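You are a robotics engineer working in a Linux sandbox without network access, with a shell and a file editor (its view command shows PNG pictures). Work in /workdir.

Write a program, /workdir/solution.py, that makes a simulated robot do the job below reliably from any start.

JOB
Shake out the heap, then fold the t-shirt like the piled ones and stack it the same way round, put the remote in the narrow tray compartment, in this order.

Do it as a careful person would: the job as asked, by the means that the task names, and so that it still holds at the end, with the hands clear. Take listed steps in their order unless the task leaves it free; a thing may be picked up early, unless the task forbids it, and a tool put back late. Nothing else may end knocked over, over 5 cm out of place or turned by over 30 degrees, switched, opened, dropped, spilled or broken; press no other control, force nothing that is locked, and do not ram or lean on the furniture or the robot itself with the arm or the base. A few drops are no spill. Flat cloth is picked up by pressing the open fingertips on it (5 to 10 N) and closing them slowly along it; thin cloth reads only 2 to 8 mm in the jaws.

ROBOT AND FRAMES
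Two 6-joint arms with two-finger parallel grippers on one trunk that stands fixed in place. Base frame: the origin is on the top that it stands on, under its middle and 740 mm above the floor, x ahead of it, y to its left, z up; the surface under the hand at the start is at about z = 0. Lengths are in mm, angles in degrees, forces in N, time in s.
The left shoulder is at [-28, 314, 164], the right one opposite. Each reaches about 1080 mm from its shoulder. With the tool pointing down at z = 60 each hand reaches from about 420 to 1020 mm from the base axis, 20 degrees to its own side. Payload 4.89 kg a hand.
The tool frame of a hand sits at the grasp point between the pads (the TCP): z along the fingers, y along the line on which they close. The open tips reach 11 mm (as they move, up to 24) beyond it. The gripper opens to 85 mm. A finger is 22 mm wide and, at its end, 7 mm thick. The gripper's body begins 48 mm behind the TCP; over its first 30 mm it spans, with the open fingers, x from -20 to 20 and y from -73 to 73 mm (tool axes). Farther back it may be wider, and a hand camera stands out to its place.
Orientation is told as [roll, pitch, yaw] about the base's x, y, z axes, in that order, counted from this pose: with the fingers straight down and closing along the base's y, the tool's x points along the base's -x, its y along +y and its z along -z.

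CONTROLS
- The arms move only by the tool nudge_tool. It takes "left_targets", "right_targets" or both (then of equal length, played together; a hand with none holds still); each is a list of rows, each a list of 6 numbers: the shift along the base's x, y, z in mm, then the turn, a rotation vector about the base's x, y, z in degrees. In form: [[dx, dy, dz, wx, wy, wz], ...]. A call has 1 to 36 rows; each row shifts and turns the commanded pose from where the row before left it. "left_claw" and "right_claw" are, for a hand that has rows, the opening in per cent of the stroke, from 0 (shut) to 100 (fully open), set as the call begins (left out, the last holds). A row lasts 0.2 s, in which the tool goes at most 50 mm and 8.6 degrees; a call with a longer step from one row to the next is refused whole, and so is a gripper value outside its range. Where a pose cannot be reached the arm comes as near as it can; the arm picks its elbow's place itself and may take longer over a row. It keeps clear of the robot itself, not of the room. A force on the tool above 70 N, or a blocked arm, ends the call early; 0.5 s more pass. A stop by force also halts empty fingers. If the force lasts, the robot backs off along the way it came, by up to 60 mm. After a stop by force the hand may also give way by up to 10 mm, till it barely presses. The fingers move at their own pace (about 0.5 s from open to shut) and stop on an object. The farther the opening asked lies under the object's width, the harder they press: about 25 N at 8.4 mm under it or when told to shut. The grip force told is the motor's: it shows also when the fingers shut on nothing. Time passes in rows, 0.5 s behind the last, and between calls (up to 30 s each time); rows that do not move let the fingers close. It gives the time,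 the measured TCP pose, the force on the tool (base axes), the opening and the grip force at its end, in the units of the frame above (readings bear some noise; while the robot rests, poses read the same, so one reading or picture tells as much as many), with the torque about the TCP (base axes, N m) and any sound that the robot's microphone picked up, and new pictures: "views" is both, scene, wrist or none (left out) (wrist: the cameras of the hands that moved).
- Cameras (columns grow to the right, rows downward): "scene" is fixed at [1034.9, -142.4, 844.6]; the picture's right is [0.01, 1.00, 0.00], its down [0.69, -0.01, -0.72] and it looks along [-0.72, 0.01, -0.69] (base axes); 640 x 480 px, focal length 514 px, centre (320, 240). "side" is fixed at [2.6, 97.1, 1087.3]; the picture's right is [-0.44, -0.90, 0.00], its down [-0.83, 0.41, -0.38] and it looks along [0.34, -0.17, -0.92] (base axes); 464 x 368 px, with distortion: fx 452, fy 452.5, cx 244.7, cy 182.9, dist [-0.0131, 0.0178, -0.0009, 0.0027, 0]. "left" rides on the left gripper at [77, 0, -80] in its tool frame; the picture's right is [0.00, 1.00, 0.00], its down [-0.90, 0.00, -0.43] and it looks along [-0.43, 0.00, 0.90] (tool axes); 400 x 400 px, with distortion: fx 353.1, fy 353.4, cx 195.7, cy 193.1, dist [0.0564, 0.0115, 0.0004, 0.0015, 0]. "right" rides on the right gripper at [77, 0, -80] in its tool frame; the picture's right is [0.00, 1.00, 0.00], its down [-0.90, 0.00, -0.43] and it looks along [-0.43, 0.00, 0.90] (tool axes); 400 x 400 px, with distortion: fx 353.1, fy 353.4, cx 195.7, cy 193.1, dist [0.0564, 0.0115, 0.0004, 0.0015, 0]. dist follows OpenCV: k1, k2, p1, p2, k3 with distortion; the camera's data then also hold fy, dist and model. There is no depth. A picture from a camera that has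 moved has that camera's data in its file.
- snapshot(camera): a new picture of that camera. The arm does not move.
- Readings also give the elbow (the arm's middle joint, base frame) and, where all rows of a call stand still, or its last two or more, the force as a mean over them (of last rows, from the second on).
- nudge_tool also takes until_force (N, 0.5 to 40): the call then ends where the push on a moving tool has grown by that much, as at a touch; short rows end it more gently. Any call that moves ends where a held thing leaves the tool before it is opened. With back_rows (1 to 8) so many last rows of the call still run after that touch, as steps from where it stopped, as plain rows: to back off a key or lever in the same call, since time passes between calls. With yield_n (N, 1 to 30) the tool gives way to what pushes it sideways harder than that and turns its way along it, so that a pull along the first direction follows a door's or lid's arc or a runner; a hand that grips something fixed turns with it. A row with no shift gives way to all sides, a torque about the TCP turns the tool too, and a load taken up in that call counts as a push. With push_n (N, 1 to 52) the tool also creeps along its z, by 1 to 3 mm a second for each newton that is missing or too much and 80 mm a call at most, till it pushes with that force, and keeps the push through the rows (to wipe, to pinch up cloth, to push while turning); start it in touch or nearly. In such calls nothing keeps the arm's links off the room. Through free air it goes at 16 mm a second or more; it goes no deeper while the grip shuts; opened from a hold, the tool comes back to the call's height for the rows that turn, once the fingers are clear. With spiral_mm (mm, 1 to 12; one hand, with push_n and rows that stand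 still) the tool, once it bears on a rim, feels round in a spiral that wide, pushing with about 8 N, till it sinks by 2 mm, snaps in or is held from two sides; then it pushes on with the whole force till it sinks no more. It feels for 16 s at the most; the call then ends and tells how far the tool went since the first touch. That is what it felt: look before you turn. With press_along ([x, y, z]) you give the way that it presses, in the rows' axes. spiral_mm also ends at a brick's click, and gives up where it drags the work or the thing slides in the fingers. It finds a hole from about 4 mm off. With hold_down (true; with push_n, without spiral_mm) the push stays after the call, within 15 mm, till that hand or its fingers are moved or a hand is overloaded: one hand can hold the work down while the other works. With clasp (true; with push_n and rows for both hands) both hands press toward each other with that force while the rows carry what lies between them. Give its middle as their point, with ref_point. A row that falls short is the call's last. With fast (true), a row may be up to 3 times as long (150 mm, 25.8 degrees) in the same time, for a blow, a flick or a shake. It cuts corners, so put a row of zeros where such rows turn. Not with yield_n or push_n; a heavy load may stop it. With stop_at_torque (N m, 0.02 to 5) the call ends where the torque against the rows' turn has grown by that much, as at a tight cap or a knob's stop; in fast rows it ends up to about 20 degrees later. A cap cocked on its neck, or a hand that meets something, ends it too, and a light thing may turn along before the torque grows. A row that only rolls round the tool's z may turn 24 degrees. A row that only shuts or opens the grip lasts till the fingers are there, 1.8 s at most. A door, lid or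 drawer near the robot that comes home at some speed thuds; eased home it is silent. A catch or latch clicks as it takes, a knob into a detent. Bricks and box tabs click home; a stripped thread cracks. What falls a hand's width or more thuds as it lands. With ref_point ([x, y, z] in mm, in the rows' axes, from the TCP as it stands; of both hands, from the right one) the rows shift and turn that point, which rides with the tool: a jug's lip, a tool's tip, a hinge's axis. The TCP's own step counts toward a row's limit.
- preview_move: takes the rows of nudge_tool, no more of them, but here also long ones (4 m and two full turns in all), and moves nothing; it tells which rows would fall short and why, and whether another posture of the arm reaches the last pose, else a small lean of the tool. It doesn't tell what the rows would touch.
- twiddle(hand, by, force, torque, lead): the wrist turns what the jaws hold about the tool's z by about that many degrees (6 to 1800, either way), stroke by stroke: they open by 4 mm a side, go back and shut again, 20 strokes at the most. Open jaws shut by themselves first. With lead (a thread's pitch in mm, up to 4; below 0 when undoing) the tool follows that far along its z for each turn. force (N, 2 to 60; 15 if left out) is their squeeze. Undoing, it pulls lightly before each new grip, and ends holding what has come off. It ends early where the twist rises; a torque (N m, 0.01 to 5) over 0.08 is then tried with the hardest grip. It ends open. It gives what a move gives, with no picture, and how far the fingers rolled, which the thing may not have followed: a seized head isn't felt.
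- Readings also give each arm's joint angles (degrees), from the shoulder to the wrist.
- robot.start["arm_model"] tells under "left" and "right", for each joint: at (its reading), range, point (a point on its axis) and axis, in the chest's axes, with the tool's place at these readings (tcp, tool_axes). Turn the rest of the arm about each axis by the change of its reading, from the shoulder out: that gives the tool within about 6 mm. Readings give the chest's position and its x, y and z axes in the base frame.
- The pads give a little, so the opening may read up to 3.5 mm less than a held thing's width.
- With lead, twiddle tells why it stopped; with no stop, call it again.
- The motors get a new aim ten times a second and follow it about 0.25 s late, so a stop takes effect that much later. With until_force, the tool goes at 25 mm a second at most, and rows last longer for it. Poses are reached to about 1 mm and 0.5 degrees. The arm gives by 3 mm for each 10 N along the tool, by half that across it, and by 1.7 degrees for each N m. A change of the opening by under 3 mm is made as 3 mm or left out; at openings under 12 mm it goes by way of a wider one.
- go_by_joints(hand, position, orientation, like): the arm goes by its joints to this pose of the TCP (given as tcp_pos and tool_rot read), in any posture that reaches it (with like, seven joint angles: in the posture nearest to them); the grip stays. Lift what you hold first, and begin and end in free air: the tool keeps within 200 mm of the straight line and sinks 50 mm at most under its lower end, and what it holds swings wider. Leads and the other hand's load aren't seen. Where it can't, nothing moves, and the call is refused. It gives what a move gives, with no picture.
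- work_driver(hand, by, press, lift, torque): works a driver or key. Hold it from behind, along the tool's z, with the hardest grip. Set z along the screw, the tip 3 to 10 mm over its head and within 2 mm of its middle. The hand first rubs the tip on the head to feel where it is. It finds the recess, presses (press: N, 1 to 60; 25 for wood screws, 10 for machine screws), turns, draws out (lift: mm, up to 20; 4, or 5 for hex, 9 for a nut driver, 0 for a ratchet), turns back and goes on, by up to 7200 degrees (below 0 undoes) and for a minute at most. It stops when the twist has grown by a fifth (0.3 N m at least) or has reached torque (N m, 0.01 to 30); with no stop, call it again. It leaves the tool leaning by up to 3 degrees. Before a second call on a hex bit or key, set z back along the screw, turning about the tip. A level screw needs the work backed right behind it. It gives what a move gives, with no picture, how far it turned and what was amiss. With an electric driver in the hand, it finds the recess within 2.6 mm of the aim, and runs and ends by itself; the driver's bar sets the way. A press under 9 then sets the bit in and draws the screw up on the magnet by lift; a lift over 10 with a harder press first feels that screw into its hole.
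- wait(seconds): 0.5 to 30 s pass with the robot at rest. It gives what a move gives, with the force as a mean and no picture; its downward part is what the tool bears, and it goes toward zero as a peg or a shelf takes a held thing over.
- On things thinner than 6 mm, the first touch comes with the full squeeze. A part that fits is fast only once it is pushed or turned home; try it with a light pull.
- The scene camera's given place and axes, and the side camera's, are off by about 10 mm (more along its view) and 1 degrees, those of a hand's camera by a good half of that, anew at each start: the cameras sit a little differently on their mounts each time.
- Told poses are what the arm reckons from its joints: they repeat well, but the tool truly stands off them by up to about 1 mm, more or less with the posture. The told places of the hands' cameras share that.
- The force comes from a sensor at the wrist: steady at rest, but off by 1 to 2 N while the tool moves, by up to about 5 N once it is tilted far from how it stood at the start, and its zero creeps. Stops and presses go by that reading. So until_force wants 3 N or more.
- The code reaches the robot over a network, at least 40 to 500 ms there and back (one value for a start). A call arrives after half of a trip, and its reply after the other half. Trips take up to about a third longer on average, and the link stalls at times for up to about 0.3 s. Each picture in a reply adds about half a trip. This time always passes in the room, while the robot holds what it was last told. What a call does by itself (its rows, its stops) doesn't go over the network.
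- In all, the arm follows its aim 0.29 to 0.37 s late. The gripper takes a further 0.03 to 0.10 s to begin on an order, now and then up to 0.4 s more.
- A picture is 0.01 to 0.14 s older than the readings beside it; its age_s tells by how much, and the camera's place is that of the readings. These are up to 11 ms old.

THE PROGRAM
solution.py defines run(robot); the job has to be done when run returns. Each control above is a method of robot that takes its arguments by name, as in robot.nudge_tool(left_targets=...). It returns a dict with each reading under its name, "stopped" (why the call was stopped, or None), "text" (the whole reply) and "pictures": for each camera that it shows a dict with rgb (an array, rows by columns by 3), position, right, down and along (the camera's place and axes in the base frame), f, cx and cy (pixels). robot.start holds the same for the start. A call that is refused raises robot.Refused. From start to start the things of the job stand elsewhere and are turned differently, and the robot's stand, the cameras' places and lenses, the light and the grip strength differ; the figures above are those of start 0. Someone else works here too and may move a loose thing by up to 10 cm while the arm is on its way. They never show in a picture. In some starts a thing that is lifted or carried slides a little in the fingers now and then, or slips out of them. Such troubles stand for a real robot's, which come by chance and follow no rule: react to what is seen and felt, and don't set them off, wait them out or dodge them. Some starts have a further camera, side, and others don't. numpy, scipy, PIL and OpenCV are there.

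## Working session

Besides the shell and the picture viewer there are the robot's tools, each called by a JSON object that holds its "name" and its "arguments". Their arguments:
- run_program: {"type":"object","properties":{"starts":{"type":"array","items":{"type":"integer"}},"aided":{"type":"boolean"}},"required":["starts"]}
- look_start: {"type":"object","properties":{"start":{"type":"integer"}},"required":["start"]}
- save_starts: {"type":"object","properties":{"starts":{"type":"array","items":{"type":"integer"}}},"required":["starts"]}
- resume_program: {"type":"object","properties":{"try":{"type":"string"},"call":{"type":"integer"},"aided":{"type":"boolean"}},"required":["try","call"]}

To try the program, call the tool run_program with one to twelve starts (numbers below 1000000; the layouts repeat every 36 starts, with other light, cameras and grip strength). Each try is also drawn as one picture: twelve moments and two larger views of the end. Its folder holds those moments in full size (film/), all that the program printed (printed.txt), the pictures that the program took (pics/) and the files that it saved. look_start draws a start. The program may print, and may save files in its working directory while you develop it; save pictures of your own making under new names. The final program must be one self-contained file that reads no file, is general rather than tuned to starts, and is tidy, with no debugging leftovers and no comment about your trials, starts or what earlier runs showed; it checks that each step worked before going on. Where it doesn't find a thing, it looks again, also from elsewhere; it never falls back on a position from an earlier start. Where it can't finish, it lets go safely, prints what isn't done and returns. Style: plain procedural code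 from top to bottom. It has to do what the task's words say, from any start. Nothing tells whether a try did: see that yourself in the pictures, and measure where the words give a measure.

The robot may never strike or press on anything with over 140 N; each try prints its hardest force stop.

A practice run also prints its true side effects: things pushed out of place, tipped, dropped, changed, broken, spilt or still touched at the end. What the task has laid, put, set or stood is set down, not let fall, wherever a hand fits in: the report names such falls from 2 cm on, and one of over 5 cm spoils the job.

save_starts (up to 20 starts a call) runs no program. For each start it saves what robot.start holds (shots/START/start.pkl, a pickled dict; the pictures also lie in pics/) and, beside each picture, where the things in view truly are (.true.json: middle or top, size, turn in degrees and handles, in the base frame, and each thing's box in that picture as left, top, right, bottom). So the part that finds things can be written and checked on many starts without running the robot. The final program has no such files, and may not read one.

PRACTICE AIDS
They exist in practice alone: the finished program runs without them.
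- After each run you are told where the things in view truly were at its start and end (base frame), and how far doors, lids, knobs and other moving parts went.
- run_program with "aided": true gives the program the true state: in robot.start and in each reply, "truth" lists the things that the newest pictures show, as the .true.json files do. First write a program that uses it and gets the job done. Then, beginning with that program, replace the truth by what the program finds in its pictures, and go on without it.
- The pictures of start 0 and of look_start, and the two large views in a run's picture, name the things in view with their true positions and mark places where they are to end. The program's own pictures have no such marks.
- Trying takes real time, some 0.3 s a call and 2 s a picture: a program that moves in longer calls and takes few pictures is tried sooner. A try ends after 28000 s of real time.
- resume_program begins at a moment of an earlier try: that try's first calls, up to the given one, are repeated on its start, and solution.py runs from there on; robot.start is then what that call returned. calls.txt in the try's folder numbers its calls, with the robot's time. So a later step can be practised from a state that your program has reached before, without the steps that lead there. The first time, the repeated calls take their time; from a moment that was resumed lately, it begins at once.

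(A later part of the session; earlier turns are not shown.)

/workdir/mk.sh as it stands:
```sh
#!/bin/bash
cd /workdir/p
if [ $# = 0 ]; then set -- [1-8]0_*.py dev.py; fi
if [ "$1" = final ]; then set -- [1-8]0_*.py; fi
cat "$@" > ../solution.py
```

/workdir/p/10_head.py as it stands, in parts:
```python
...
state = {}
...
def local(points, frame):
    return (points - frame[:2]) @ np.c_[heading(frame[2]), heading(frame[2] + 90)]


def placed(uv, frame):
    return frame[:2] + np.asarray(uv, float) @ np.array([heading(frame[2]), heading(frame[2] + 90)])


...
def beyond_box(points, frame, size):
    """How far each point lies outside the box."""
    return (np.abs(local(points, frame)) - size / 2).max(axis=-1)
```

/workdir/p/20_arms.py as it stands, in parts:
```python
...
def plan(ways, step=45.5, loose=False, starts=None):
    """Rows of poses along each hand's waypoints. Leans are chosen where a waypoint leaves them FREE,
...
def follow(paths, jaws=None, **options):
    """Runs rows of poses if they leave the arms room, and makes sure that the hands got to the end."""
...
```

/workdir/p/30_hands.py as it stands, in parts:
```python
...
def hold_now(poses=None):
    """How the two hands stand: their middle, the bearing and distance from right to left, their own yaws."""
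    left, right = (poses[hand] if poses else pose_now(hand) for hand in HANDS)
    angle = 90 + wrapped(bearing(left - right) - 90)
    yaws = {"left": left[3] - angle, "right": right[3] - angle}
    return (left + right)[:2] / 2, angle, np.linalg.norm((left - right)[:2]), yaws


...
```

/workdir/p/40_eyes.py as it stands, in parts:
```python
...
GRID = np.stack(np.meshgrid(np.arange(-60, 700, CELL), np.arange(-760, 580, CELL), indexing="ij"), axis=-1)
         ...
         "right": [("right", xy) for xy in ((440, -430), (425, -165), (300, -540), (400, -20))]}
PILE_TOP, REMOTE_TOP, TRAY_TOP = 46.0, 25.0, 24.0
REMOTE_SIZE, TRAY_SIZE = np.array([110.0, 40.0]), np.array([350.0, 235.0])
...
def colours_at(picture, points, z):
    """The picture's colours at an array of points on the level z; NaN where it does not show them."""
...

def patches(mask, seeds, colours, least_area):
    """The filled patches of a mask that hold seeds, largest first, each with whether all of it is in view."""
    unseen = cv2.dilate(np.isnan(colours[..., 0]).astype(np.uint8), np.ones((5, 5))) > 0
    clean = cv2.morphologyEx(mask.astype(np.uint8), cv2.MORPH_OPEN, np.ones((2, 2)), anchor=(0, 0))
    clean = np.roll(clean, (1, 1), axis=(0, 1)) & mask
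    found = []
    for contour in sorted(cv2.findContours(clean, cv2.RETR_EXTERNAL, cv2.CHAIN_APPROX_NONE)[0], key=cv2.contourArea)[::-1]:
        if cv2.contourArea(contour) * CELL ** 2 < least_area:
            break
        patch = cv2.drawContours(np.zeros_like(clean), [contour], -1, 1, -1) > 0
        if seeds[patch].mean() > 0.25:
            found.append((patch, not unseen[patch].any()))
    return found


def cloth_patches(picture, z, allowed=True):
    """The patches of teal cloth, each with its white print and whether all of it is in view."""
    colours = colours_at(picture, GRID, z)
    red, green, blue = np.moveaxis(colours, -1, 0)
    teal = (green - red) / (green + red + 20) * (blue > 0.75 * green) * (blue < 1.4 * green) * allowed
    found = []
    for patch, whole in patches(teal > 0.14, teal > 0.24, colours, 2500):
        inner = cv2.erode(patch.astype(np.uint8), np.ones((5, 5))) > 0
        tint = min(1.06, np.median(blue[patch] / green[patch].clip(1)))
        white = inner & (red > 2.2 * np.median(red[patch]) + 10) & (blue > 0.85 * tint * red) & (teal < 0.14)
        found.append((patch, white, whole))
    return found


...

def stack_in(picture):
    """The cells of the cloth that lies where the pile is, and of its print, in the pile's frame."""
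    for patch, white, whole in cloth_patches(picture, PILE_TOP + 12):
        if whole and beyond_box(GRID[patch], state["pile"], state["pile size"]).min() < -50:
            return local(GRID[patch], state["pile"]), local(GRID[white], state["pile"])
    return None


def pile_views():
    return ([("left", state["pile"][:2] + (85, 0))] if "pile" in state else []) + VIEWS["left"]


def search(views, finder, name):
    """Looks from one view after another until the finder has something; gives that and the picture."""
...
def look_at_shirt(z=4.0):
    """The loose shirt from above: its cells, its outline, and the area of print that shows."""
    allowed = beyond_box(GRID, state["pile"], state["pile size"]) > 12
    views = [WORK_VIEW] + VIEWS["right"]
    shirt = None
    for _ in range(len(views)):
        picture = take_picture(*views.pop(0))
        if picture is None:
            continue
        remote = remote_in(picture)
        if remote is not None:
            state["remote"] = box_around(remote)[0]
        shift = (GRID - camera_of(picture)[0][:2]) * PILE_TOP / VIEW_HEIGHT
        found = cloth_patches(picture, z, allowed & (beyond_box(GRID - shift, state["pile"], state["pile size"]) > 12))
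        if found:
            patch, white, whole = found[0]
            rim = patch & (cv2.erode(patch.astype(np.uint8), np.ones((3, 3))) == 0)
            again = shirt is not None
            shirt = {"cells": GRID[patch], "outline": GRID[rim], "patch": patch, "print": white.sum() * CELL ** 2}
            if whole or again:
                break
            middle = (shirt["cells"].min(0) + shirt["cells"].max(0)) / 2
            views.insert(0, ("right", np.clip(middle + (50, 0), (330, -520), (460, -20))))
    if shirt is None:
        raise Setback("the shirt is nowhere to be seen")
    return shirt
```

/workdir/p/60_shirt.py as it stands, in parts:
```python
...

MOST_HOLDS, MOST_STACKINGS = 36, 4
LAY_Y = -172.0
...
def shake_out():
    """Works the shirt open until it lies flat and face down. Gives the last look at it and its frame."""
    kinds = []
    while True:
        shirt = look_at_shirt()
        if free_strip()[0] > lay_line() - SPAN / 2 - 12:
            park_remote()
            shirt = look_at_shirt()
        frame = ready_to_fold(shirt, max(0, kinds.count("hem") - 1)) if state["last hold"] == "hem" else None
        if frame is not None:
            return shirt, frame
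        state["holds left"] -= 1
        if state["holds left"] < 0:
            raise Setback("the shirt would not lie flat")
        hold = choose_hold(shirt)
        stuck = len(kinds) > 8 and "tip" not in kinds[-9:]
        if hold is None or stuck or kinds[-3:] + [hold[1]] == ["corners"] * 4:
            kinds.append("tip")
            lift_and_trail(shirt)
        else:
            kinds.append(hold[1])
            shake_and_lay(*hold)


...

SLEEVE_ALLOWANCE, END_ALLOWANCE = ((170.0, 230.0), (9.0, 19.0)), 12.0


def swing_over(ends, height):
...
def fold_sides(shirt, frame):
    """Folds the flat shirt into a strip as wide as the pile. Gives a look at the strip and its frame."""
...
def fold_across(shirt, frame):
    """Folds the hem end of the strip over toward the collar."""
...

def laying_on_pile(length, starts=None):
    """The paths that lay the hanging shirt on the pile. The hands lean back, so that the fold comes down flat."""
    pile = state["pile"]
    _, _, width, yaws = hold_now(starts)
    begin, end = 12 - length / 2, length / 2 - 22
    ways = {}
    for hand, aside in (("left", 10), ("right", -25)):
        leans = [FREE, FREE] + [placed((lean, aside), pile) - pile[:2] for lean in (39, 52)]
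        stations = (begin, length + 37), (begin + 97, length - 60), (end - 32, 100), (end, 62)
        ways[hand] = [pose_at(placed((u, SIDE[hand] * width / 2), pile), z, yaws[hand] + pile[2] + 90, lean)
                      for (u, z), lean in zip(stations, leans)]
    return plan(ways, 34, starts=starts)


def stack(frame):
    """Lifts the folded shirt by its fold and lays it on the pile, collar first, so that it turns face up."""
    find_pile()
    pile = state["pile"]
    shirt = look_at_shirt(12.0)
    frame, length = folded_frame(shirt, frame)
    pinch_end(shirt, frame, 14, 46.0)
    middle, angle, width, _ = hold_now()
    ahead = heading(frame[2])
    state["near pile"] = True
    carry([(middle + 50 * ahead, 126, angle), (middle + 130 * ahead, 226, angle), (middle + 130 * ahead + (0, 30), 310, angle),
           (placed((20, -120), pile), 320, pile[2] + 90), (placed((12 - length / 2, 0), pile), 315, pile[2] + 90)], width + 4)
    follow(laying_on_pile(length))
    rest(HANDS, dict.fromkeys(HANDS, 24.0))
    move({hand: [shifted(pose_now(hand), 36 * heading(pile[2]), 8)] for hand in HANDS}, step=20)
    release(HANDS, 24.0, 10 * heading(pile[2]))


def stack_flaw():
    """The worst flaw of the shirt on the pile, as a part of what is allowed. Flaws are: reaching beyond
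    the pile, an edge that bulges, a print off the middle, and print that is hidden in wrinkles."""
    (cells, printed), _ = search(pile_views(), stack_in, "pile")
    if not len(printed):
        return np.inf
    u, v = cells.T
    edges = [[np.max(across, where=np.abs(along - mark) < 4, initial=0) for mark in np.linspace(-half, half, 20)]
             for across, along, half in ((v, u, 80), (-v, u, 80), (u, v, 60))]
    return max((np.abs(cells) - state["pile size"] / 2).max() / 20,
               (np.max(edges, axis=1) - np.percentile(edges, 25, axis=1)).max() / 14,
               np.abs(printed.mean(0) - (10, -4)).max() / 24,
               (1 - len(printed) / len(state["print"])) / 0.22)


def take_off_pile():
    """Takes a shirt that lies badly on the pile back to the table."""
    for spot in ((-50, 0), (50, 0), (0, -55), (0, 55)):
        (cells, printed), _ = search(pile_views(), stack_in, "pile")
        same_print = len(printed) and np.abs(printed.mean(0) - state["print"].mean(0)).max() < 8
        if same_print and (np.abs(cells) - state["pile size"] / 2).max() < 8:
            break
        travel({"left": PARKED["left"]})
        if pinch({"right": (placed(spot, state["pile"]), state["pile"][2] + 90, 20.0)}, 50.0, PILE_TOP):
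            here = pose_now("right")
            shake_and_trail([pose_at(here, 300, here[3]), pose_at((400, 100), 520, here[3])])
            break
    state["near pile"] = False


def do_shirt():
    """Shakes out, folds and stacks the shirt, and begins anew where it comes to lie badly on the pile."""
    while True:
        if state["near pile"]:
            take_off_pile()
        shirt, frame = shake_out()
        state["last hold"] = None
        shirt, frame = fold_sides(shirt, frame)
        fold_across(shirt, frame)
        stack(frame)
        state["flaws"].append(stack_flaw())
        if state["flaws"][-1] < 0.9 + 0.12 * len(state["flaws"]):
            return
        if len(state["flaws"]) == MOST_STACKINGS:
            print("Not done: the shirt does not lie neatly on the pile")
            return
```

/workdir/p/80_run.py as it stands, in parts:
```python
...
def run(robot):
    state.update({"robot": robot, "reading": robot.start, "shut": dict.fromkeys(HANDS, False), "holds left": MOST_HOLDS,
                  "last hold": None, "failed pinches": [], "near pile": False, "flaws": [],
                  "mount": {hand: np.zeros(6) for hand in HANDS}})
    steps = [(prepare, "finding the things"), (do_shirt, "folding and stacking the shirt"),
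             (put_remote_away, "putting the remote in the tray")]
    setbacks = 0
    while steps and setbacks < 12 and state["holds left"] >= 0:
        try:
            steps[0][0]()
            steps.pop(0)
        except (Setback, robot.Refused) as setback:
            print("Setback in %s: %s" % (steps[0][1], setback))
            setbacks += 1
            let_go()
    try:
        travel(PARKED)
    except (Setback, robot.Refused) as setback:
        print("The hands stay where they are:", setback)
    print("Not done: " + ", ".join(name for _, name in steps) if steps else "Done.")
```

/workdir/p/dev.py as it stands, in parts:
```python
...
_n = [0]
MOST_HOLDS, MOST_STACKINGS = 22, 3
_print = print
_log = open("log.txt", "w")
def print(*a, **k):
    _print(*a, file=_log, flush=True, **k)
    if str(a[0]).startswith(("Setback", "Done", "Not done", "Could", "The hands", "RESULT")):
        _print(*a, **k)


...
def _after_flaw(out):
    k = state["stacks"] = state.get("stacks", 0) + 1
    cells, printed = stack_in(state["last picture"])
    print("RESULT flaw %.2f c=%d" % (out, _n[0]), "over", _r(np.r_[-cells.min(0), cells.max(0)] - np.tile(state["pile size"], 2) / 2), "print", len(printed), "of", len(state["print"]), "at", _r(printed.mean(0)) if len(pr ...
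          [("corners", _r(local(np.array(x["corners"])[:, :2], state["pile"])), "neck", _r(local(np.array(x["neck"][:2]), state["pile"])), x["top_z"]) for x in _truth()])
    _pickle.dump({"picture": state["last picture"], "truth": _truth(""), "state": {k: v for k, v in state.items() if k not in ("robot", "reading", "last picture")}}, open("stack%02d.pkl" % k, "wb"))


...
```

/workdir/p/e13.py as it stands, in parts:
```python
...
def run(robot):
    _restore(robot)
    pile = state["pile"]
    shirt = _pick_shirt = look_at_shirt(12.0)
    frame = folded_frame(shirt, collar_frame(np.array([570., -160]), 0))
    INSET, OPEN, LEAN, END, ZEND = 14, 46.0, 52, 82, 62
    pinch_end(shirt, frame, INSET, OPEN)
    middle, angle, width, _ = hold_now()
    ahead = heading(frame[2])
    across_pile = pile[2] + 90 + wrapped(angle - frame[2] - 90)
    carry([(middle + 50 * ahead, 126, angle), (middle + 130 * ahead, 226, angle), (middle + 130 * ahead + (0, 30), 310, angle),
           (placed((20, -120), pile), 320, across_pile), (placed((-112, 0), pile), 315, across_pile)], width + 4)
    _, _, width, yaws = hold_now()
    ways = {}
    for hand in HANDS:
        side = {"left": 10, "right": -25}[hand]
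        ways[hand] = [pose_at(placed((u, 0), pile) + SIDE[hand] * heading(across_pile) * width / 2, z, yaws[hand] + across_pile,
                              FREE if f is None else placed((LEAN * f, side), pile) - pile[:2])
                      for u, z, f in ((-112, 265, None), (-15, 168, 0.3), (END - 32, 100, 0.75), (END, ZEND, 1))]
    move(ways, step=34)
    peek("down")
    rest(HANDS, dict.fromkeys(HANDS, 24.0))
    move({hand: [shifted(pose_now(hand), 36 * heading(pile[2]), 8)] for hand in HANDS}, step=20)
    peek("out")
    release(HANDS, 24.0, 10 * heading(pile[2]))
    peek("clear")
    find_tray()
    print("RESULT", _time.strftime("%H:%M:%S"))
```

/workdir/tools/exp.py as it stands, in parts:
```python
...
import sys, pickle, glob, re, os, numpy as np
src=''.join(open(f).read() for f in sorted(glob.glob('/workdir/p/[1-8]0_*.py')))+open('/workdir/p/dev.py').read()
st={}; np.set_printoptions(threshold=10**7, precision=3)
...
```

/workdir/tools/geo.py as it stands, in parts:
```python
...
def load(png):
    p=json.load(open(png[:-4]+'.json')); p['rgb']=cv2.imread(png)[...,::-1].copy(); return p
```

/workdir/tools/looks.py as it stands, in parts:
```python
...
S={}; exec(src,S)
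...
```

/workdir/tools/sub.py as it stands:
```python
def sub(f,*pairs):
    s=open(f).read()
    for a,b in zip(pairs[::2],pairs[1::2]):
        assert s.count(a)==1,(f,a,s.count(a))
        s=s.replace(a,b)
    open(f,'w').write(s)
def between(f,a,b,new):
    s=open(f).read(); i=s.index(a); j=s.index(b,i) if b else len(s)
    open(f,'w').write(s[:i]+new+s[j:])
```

View /tmp/w.png

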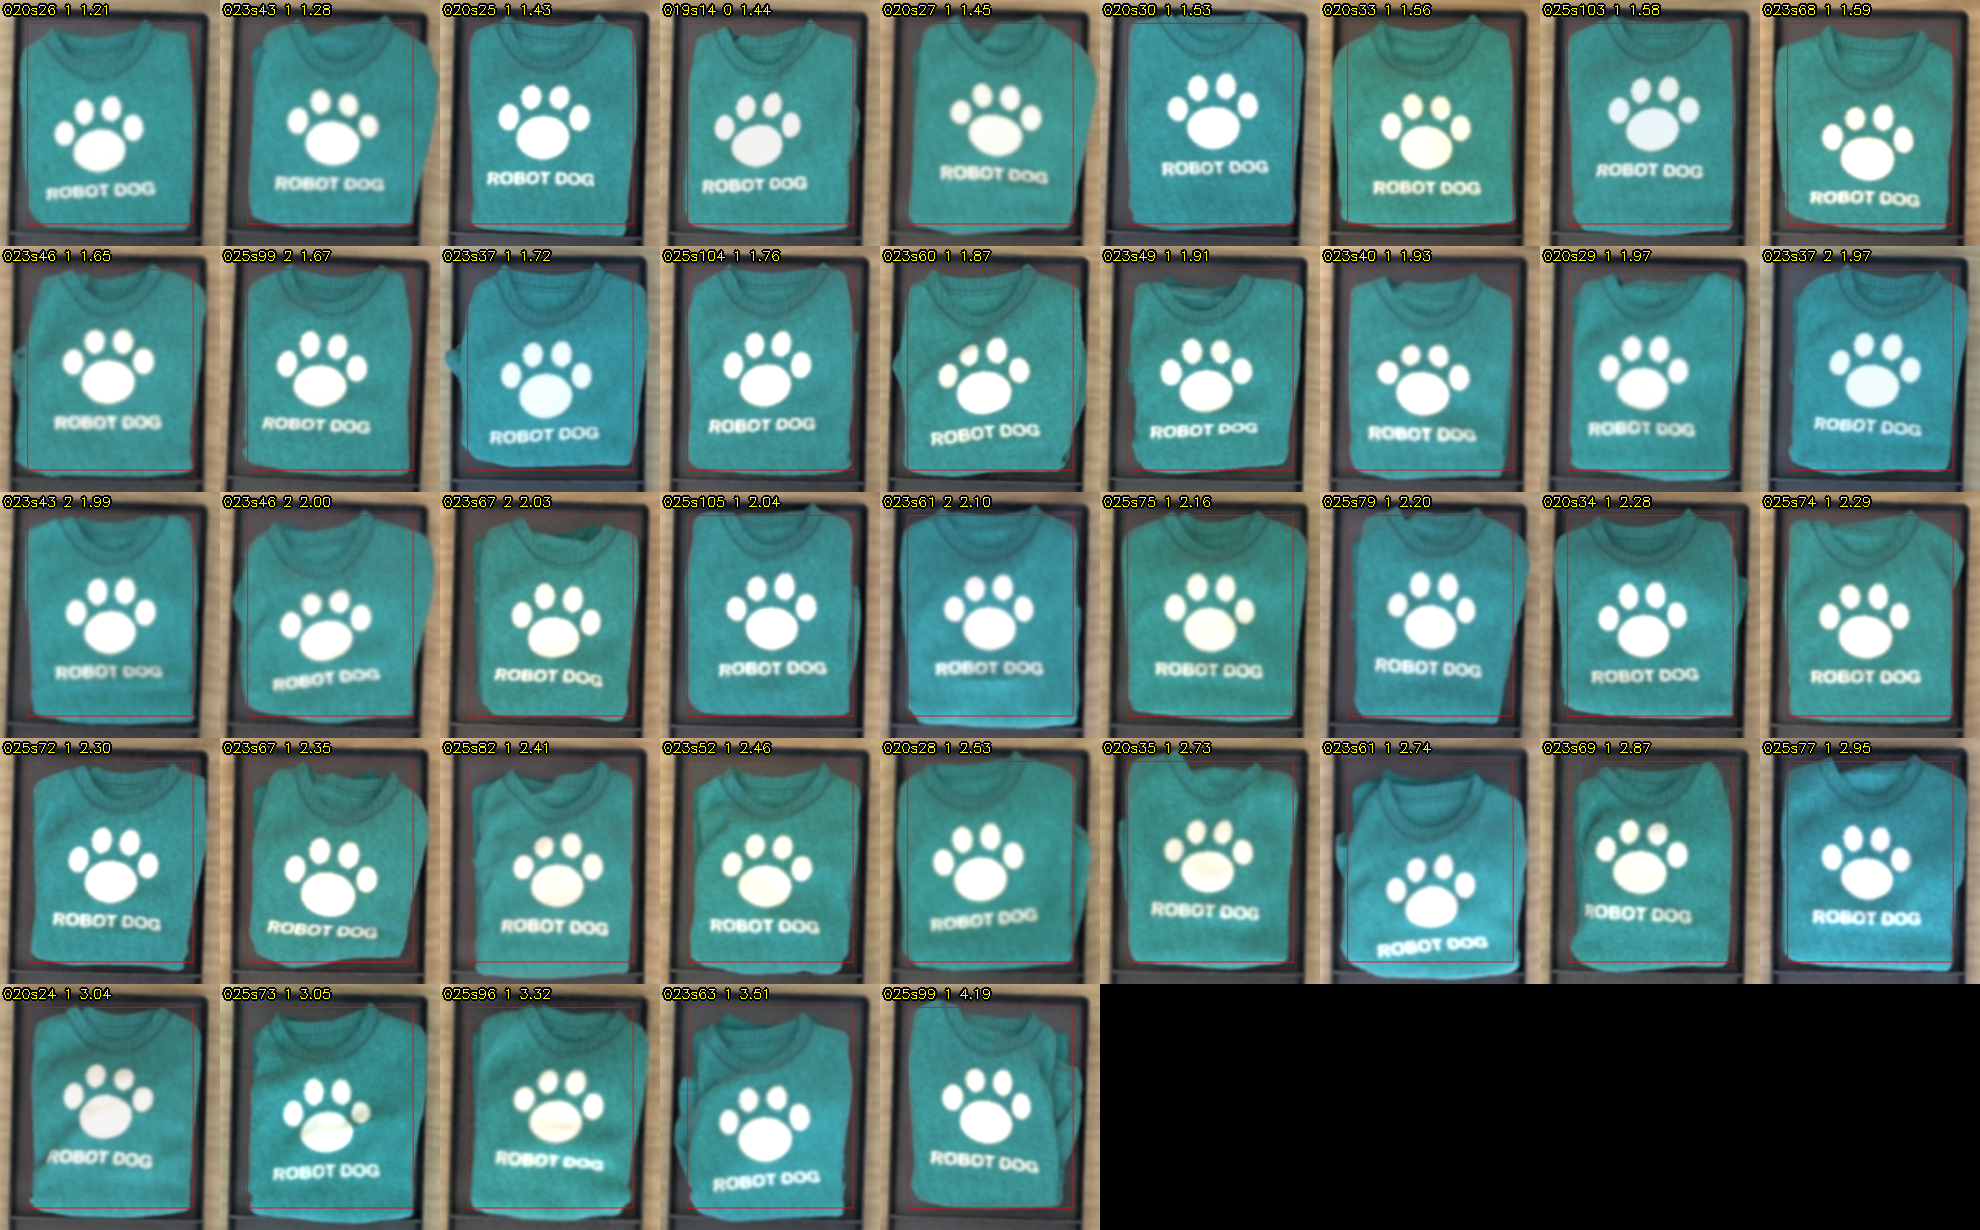

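```bash
cd /workdir; cp -r p p_025; grep -n "stack_in\|laying_on_pile\|holds left\|flaws\|MOST_" p/[1-8]0_*.py p/dev.py tools/mock.py; python3 - <<'E'
import sys; sys.path.insert(0,'tools')
from sub import sub, between
between('p/40_eyes.py','def stack_in(picture):','def pile_views():','''def ripple(picture, plain):
    """By how many per cent the brightness of the stack ripples over the cells marked plain."""
    light = np.log(np.nan_to_num(colours_at(picture, GRID, STACK_TOP)[..., 1]) + 5) * plain
    fine, coarse = (cv2.GaussianBlur(light, (0, 0), blur)[plain] / cv2.GaussianBlur(1.0 * plain, (0, 0), blur)[plain]
                    for blur in (1.5, 6))
    return 100 * np.std(fine - coarse)


def stack_in(picture):
    """The cloth that lies where the pile is: its cells and those of its print in the pile's frame, and its ripple."""
    places = local(GRID, state["pile"])
    for patch, white, whole in cloth_patches(picture, STACK_TOP):
        if whole and beyond_box(GRID[patch], state["pile"], state["pile size"]).min() < -50:
            plain = shrunk(patch, 11) & shrunk(~white, 7) & (np.linalg.norm(places + (120, 0), axis=-1) > 75)
            return places[patch], places[white], ripple(picture, plain)
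    return None


''')
sub('p/40_eyes.py',
'PILE_TOP, REMOTE_TOP, TRAY_TOP = 46.0, 25.0, 24.0','PILE_TOP, STACK_TOP, REMOTE_TOP, TRAY_TOP = 46.0, 58.0, 25.0, 24.0',
'''def patches(mask, seeds''','''def shrunk(mask, size):
    return cv2.erode(mask.astype(np.uint8), np.ones((size, size))) > 0


def patches(mask, seeds''',
'''    unseen = cv2.dilate(np.isnan(colours[..., 0]).astype(np.uint8), np.ones((5, 5))) > 0
''','''    seen = shrunk(np.isfinite(colours[..., 0]), 5)
''',
'not unseen[patch].any()','seen[patch].all()',
'''        inner = cv2.erode(patch.astype(np.uint8), np.ones((5, 5))) > 0
''','',
'white = inner & (red','white = shrunk(patch, 5) & (red',
'''            rim = patch & (cv2.erode(patch.astype(np.uint8), np.ones((3, 3))) == 0)
''','''            rim = patch & ~shrunk(patch, 3)
''')
between('p/60_shirt.py','def stack_flaw():','def take_off_pile():','''def print_frame(printed):
    """Where the print lies and how it is turned, told by laying the pile's own print over it."""
    model, seen = state["print"] - state["print"].mean(0), cKDTree(printed)
    frames = [np.r_[printed.mean(0), turn] for turn in range(-15, 16)]
    return min(frames, key=lambda frame: (seen.query(placed(model, frame))[0] ** 2).mean())


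def stack_flaw():
    """The worst flaw of the shirt on the pile, as a part of what is allowed. Flaws are: reaching beyond
    the pile, an edge that bulges, a print or a collar off the middle, hidden print, and wrinkles."""
    (cells, printed, wrinkles), _ = search(pile_views(), stack_in, "pile")
    if not len(printed):
        return np.inf
    u, v = cells.T
    edges = [[np.max(across, where=np.abs(along - mark) < 4, initial=0) for mark in np.linspace(-half, half, 20)]
             for across, along, half in ((v, u, 80), (-v, u, 80), (u, v, 60))]
    return max((np.abs(cells) - state["pile size"] / 2).max() / 20,
               (np.max(edges, axis=1) - np.percentile(edges, 25, axis=1)).max() / 14,
               np.abs((printed.mean(0) - (10, -3)) / (18, 16)).max(),
               abs(placed((-COLLAR_TO_PRINT, 0), print_frame(printed))[1]) / 20,
               (1 - len(printed) / len(state["print"])) / 0.22,
               wrinkles / 3.2)


''')
between('p/60_shirt.py','def do_shirt():',None,'''def do_shirt():
    """Shakes out, folds and stacks the shirt, and begins anew where it comes to lie badly on the pile.
    The longer that has taken, the less is asked."""
    while True:
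        if state["near pile"]:
            take_off_pile()
        shirt, frame = shake_out()
        state["last hold"] = None
        shirt, frame = fold_sides(shirt, frame)
        fold_across(shirt, frame)
        stack(frame)
        state["flaw"] = stack_flaw()
        if state["flaw"] < np.interp(state["holds"], (0, MOST_HOLDS), (0.88, WORST_FLAW)) or state["holds"] > MOST_HOLDS - 8:
            return


''')
sub('p/60_shirt.py',
'MOST_HOLDS, MOST_STACKINGS = 36, 4','MOST_HOLDS = 64',
'''        state["holds left"] -= 1
        if state["holds left"] < 0:
''','''        state["holds"] += 1
        if state["holds"] > MOST_HOLDS:
''',
'''((170.0, 230.0), (9.0, 19.0)), 12.0
''','''((170.0, 230.0), (9.0, 19.0)), 12.0
COLLAR_TO_PRINT, WORST_FLAW = 135.0, 1.3
''',
'''        (cells, printed), _ = search(pile_views(), stack_in, "pile")
        same''','''        (cells, printed, _), _ = search(pile_views(), stack_in, "pile")
        same''',
'''def laying_on_pile(length, starts=None):''','''def laying_on_pile(pile, length):''',
'''    pile = state["pile"]
    _, _, width, yaws = hold_now(starts)
''','''    _, _, width, yaws = hold_now()
''',
'return plan(ways, 34, starts=starts)','return plan(ways, 34)',
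'''    pile = state["pile"]
    shirt = look_at_shirt(12.0)''','''    pile = np.r_[placed((-3, -2), state["pile"]), state["pile"][2] + 1]
    shirt = look_at_shirt(12.0)''',
'follow(laying_on_pile(length))','follow(laying_on_pile(pile, length))')
sub('p/80_run.py',
'"holds left": MOST_HOLDS,','"holds": 0,','"flaws": [],','"flaw": 0.0,',
'setbacks < 12 and state["holds left"] >= 0','setbacks < 20 and state["holds"] <= MOST_HOLDS',
'''    print("Not done: " + ", ".join(name for _, name in steps) if steps else "Done.")''',
'''    undone = [name for _, name in steps]
    if not undone and state["flaw"] > WORST_FLAW:
        undone.append("laying the shirt neatly on the pile")
    print("Not done: " + ", ".join(undone) if undone else "Done.")''')
sub('p/dev.py','MOST_HOLDS, MOST_STACKINGS = 22, 3\n','',
'cells, printed = stack_in(state["last picture"])','cells, printed, wr = stack_in(state["last picture"])',
'''if len(printed) else None,
''','''if len(printed) else None, "ripple %.2f" % wr, "turn", print_frame(printed)[2] if len(printed) else None, "holds", state["holds"],
''')
E
./mk.sh; cat > tools/flaws.py <<'E'
import sys,pickle,numpy as np; sys.path.insert(0,'/workdir/tools')
from looks import S
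for f in sys.argv[1:]:
    d=pickle.load(open(f,'rb')); S['state'].update(d['state']); S['take_picture']=lambda *a:d['picture']
    if 'print' not in d['state']: continue
    cells,pr,wr=S['stack_in'](d['picture']); fr=S['print_frame'](pr); u,v=cells.T
    edges=[[np.max(a,where=np.abs(b-m)<4,initial=0) for m in np.linspace(-h,h,20)] for a,b,h in ((v,u,80),(-v,u,80),(u,v,60))]
    print(f[5:].replace('_start','s').replace('/stack0',' ').replace('.pkl','').ljust(10),'flaw %.2f'%S['stack_flaw'](),'over %d'%(np.abs(cells)-d['state']['pile size']/2).max(),'bulge',np.round(np.max(edges,1)-np.percentile(edges,25,axis=1)),'print',np.round(fr),'neck v %d'%S['placed']((-135,0),fr)[1],'ripple %.2f'%wr)
E
python3 tools/flaws.py runs/02[035]*/stack*.pkl
```

```text
p/40_eyes.py:101:def stack_in(picture):
p/40_eyes.py:191:    state["print"] = stack_in(picture)[1]
p/60_shirt.py:3:MOST_HOLDS, MOST_STACKINGS = 36, 4
p/60_shirt.py:117:        state["holds left"] -= 1
p/60_shirt.py:118:        if state["holds left"] < 0:
p/60_shirt.py:238:def laying_on_pile(length, starts=None):
p/60_shirt.py:264:    follow(laying_on_pile(length))
p/60_shirt.py:273:    (cells, printed), _ = search(pile_views(), stack_in, "pile")
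p/60_shirt.py:288:        (cells, printed), _ = search(pile_views(), stack_in, "pile")
p/60_shirt.py:310:        state["flaws"].append(stack_flaw())
p/60_shirt.py:311:        if state["flaws"][-1] < 0.9 + 0.12 * len(state["flaws"]):
p/60_shirt.py:313:        if len(state["flaws"]) == MOST_STACKINGS:
p/80_run.py:30:    state.update({"robot": robot, "reading": robot.start, "shut": dict.fromkeys(HANDS, False), "holds left": MOST_HOLDS,
p/80_run.py:31:                  "last hold": None, "failed pinches": [], "near pile": False, "flaws": [],
p/80_run.py:36:    while steps and setbacks < 12 and state["holds left"] >= 0:
p/dev.py:7:MOST_HOLDS, MOST_STACKINGS = 22, 3
p/dev.py:108:    cells, printed = stack_in(state["last picture"])
020s24 1   flaw 0.95 over 13 bulge [12.  3.  3.] print [11. -6. -5.] neck v 5 ripple 3.05
020s25 1   flaw 0.77 over 15 bulge [6. 4. 4.] print [14. -9. -2.] neck v -4 ripple 1.38
020s26 1   flaw 1.08 over 13 bulge [5. 7. 4.] print [ 28. -12.   4.] neck v -21 ripple 1.51
020s27 1   flaw 1.35 over 26 bulge [15.  4.  3.] print [11.  4. -3.] neck v 11 ripple 1.43
020s28 1   flaw 1.31 over 20 bulge [13.  4.  2.] print [ 17. -12.   6.] neck v -26 ripple 2.62
020s29 1   flaw 0.78 over 15 bulge [11.  4.  7.] print [19. -9. -3.] neck v -1 ripple 1.97
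020s30 1   flaw 0.71 over 14 bulge [7. 4. 4.] print [1. 3. 2.] neck v -2 ripple 1.56
020s33 1   flaw 0.90 over 17 bulge [2. 4. 0.] print [25. -5. -2.] neck v 0 ripple 1.58
020s34 1   flaw 0.87 over 16 bulge [12.  6.  3.] print [20. -8.  2.] neck v -12 ripple 2.32
020s35 1   flaw 0.82 over 12 bulge [10. 11.  5.] print [11. -3. -4.] neck v 6 ripple 2.63
023s37 1   flaw 1.33 over 25 bulge [ 7. 19.  2.] print [25. -6.  1.] neck v -8 ripple 1.72
023s37 2   flaw 0.84 over 16 bulge [10.  4.  5.] print [15.  3. -4.] neck v 12 ripple 1.95
023s40 1   flaw 0.98 over 13 bulge [5. 3. 3.] print [28. -9.  0.] neck v -9 ripple 1.94
023s43 1   flaw 1.44 over 28 bulge [15.  5.  1.] print [22.  0. -3.] neck v 7 ripple 1.29
023s43 2   flaw 0.63 over 11 bulge [3. 7. 2.] print [14. -2.  0.] neck v -1 ripple 2.01
023s46 1   flaw 1.20 over 17 bulge [11. 17.  1.] print [13. -3.  0.] neck v -2 ripple 1.66
023s46 2   flaw 1.19 over 23 bulge [15. 10.  7.] print [27. -6.  5.] neck v -17 ripple 2.22
023s49 1   flaw 0.83 over 13 bulge [12. 10.  6.] print [21. -7.  0.] neck v -6 ripple 1.89
023s52 1   flaw 0.91 over 16 bulge [9. 6. 2.] print [26. -5.  0.] neck v -5 ripple 2.54
023s60 1   flaw 0.98 over 18 bulge [ 5. 14.  6.] print [26. -7.  3.] neck v -14 ripple 2.15
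023s61 1   flaw 2.30 over 21 bulge [ 4. 20.  3.] print [51.  0.  4.] neck v -8 ripple 3.44
023s61 2   flaw 0.77 over 15 bulge [ 6. 10.  3.] print [11. -2.  0.] neck v -2 ripple 2.07
023s63 1   flaw 1.47 over 17 bulge [ 8. 21.  4.] print [35. -7.  5.] neck v -18 ripple 3.70
023s67 1   flaw 1.15 over 18 bulge [16.  6. 12.] print [31. -3. -7.] neck v 13 ripple 2.74
023s67 2   flaw 0.77 over 9 bulge [10.  3.  4.] print [22.  4. -5.] neck v 15 ripple 2.23
023s68 1   flaw 1.51 over 16 bulge [7. 4. 6.] print [37. -4. -2.] neck v 0 ripple 2.31
023s69 1   flaw 0.92 over 14 bulge [2. 2. 4.] print [ 11. -12.  -4.] neck v -2 ripple 2.95
025s103 1  flaw 0.74 over 14 bulge [2. 6. 3.] print [5. 2. 0.] neck v 1 ripple 1.57
025s104 1  flaw 0.67 over 8 bulge [9. 4. 2.] print [15. -7. -1.] neck v -4 ripple 1.73
025s105 1  flaw 0.71 over 14 bulge [10.  2.  2.] print [12.  1.  2.] neck v -3 ripple 2.07
025s72 1   flaw 0.80 over 15 bulge [9. 3. 4.] print [19. -0. -4.] neck v 9 ripple 2.30
025s73 1   flaw 0.99 over 19 bulge [7. 6. 5.] print [25. -5.  2.] neck v -9 ripple 3.18
025s74 1   flaw 0.99 over 14 bulge [14.  7.  2.] print [22. -7.  2.] neck v -11 ripple 2.26
025s75 1   flaw 0.82 over 16 bulge [ 7. 10.  6.] print [13. -1.  0.] neck v -1 ripple 2.09
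025s77 1   flaw 0.93 over 15 bulge [9. 5. 3.] print [18. -5.  0.] neck v -5 ripple 2.98
025s79 1   flaw 1.21 over 19 bulge [17.  4.  4.] print [11.  0. -3.] neck v 7 ripple 2.23
025s82 1   flaw 1.02 over 20 bulge [3. 5. 2.] print [28.  8. -1.] neck v 10 ripple 2.41
025s96 1   flaw 1.03 over 18 bulge [13.  4.  5.] print [15.  5. -6.] neck v 19 ripple 3.31
025s99 1   flaw 1.32 over 12 bulge [18.  6.  2.] print [14. -6. -6.] neck v 8 ripple 4.23
025s99 2   flaw 0.54 over 8 bulge [5. 3. 2.] print [ 15. -12.  -1.] neck v -9 ripple 1.59
```

```bash
cd /workdir; python3 - <<'E'
import sys; sys.path.insert(0,'tools')
from sub import sub
sub('p/60_shirt.py','COLLAR_TO_PRINT, WORST_FLAW = 135.0, 1.3','COLLAR_FROM_PRINT, WORST_FLAW = (-135.0, 4.0), 1.3',
'placed((-COLLAR_TO_PRINT, 0), print_frame(printed))[1]) / 20','placed(COLLAR_FROM_PRINT, print_frame(printed))[1]) / 22')
E
./mk.sh; python3 tools/mock.py 0 2/look06 2/look06 2/look07 2/look08 2/look09 2>&1 | grep -v "nowhere" | tail
```

```text
  !! call 66 {'left table': (17, array([ 190., -108.,   23.]))}
  !! call 67 {'left table': (17, array([ 190., -108.,   23.]))}
RESULT flaw 1.52 c=88 over [-8, -4, -2, -4] print 1242 of 1243 at [37, -6] ripple 2.74 turn 0.0 holds 1 []
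Not done: folding and stacking the shirt, putting the remote in the tray
```

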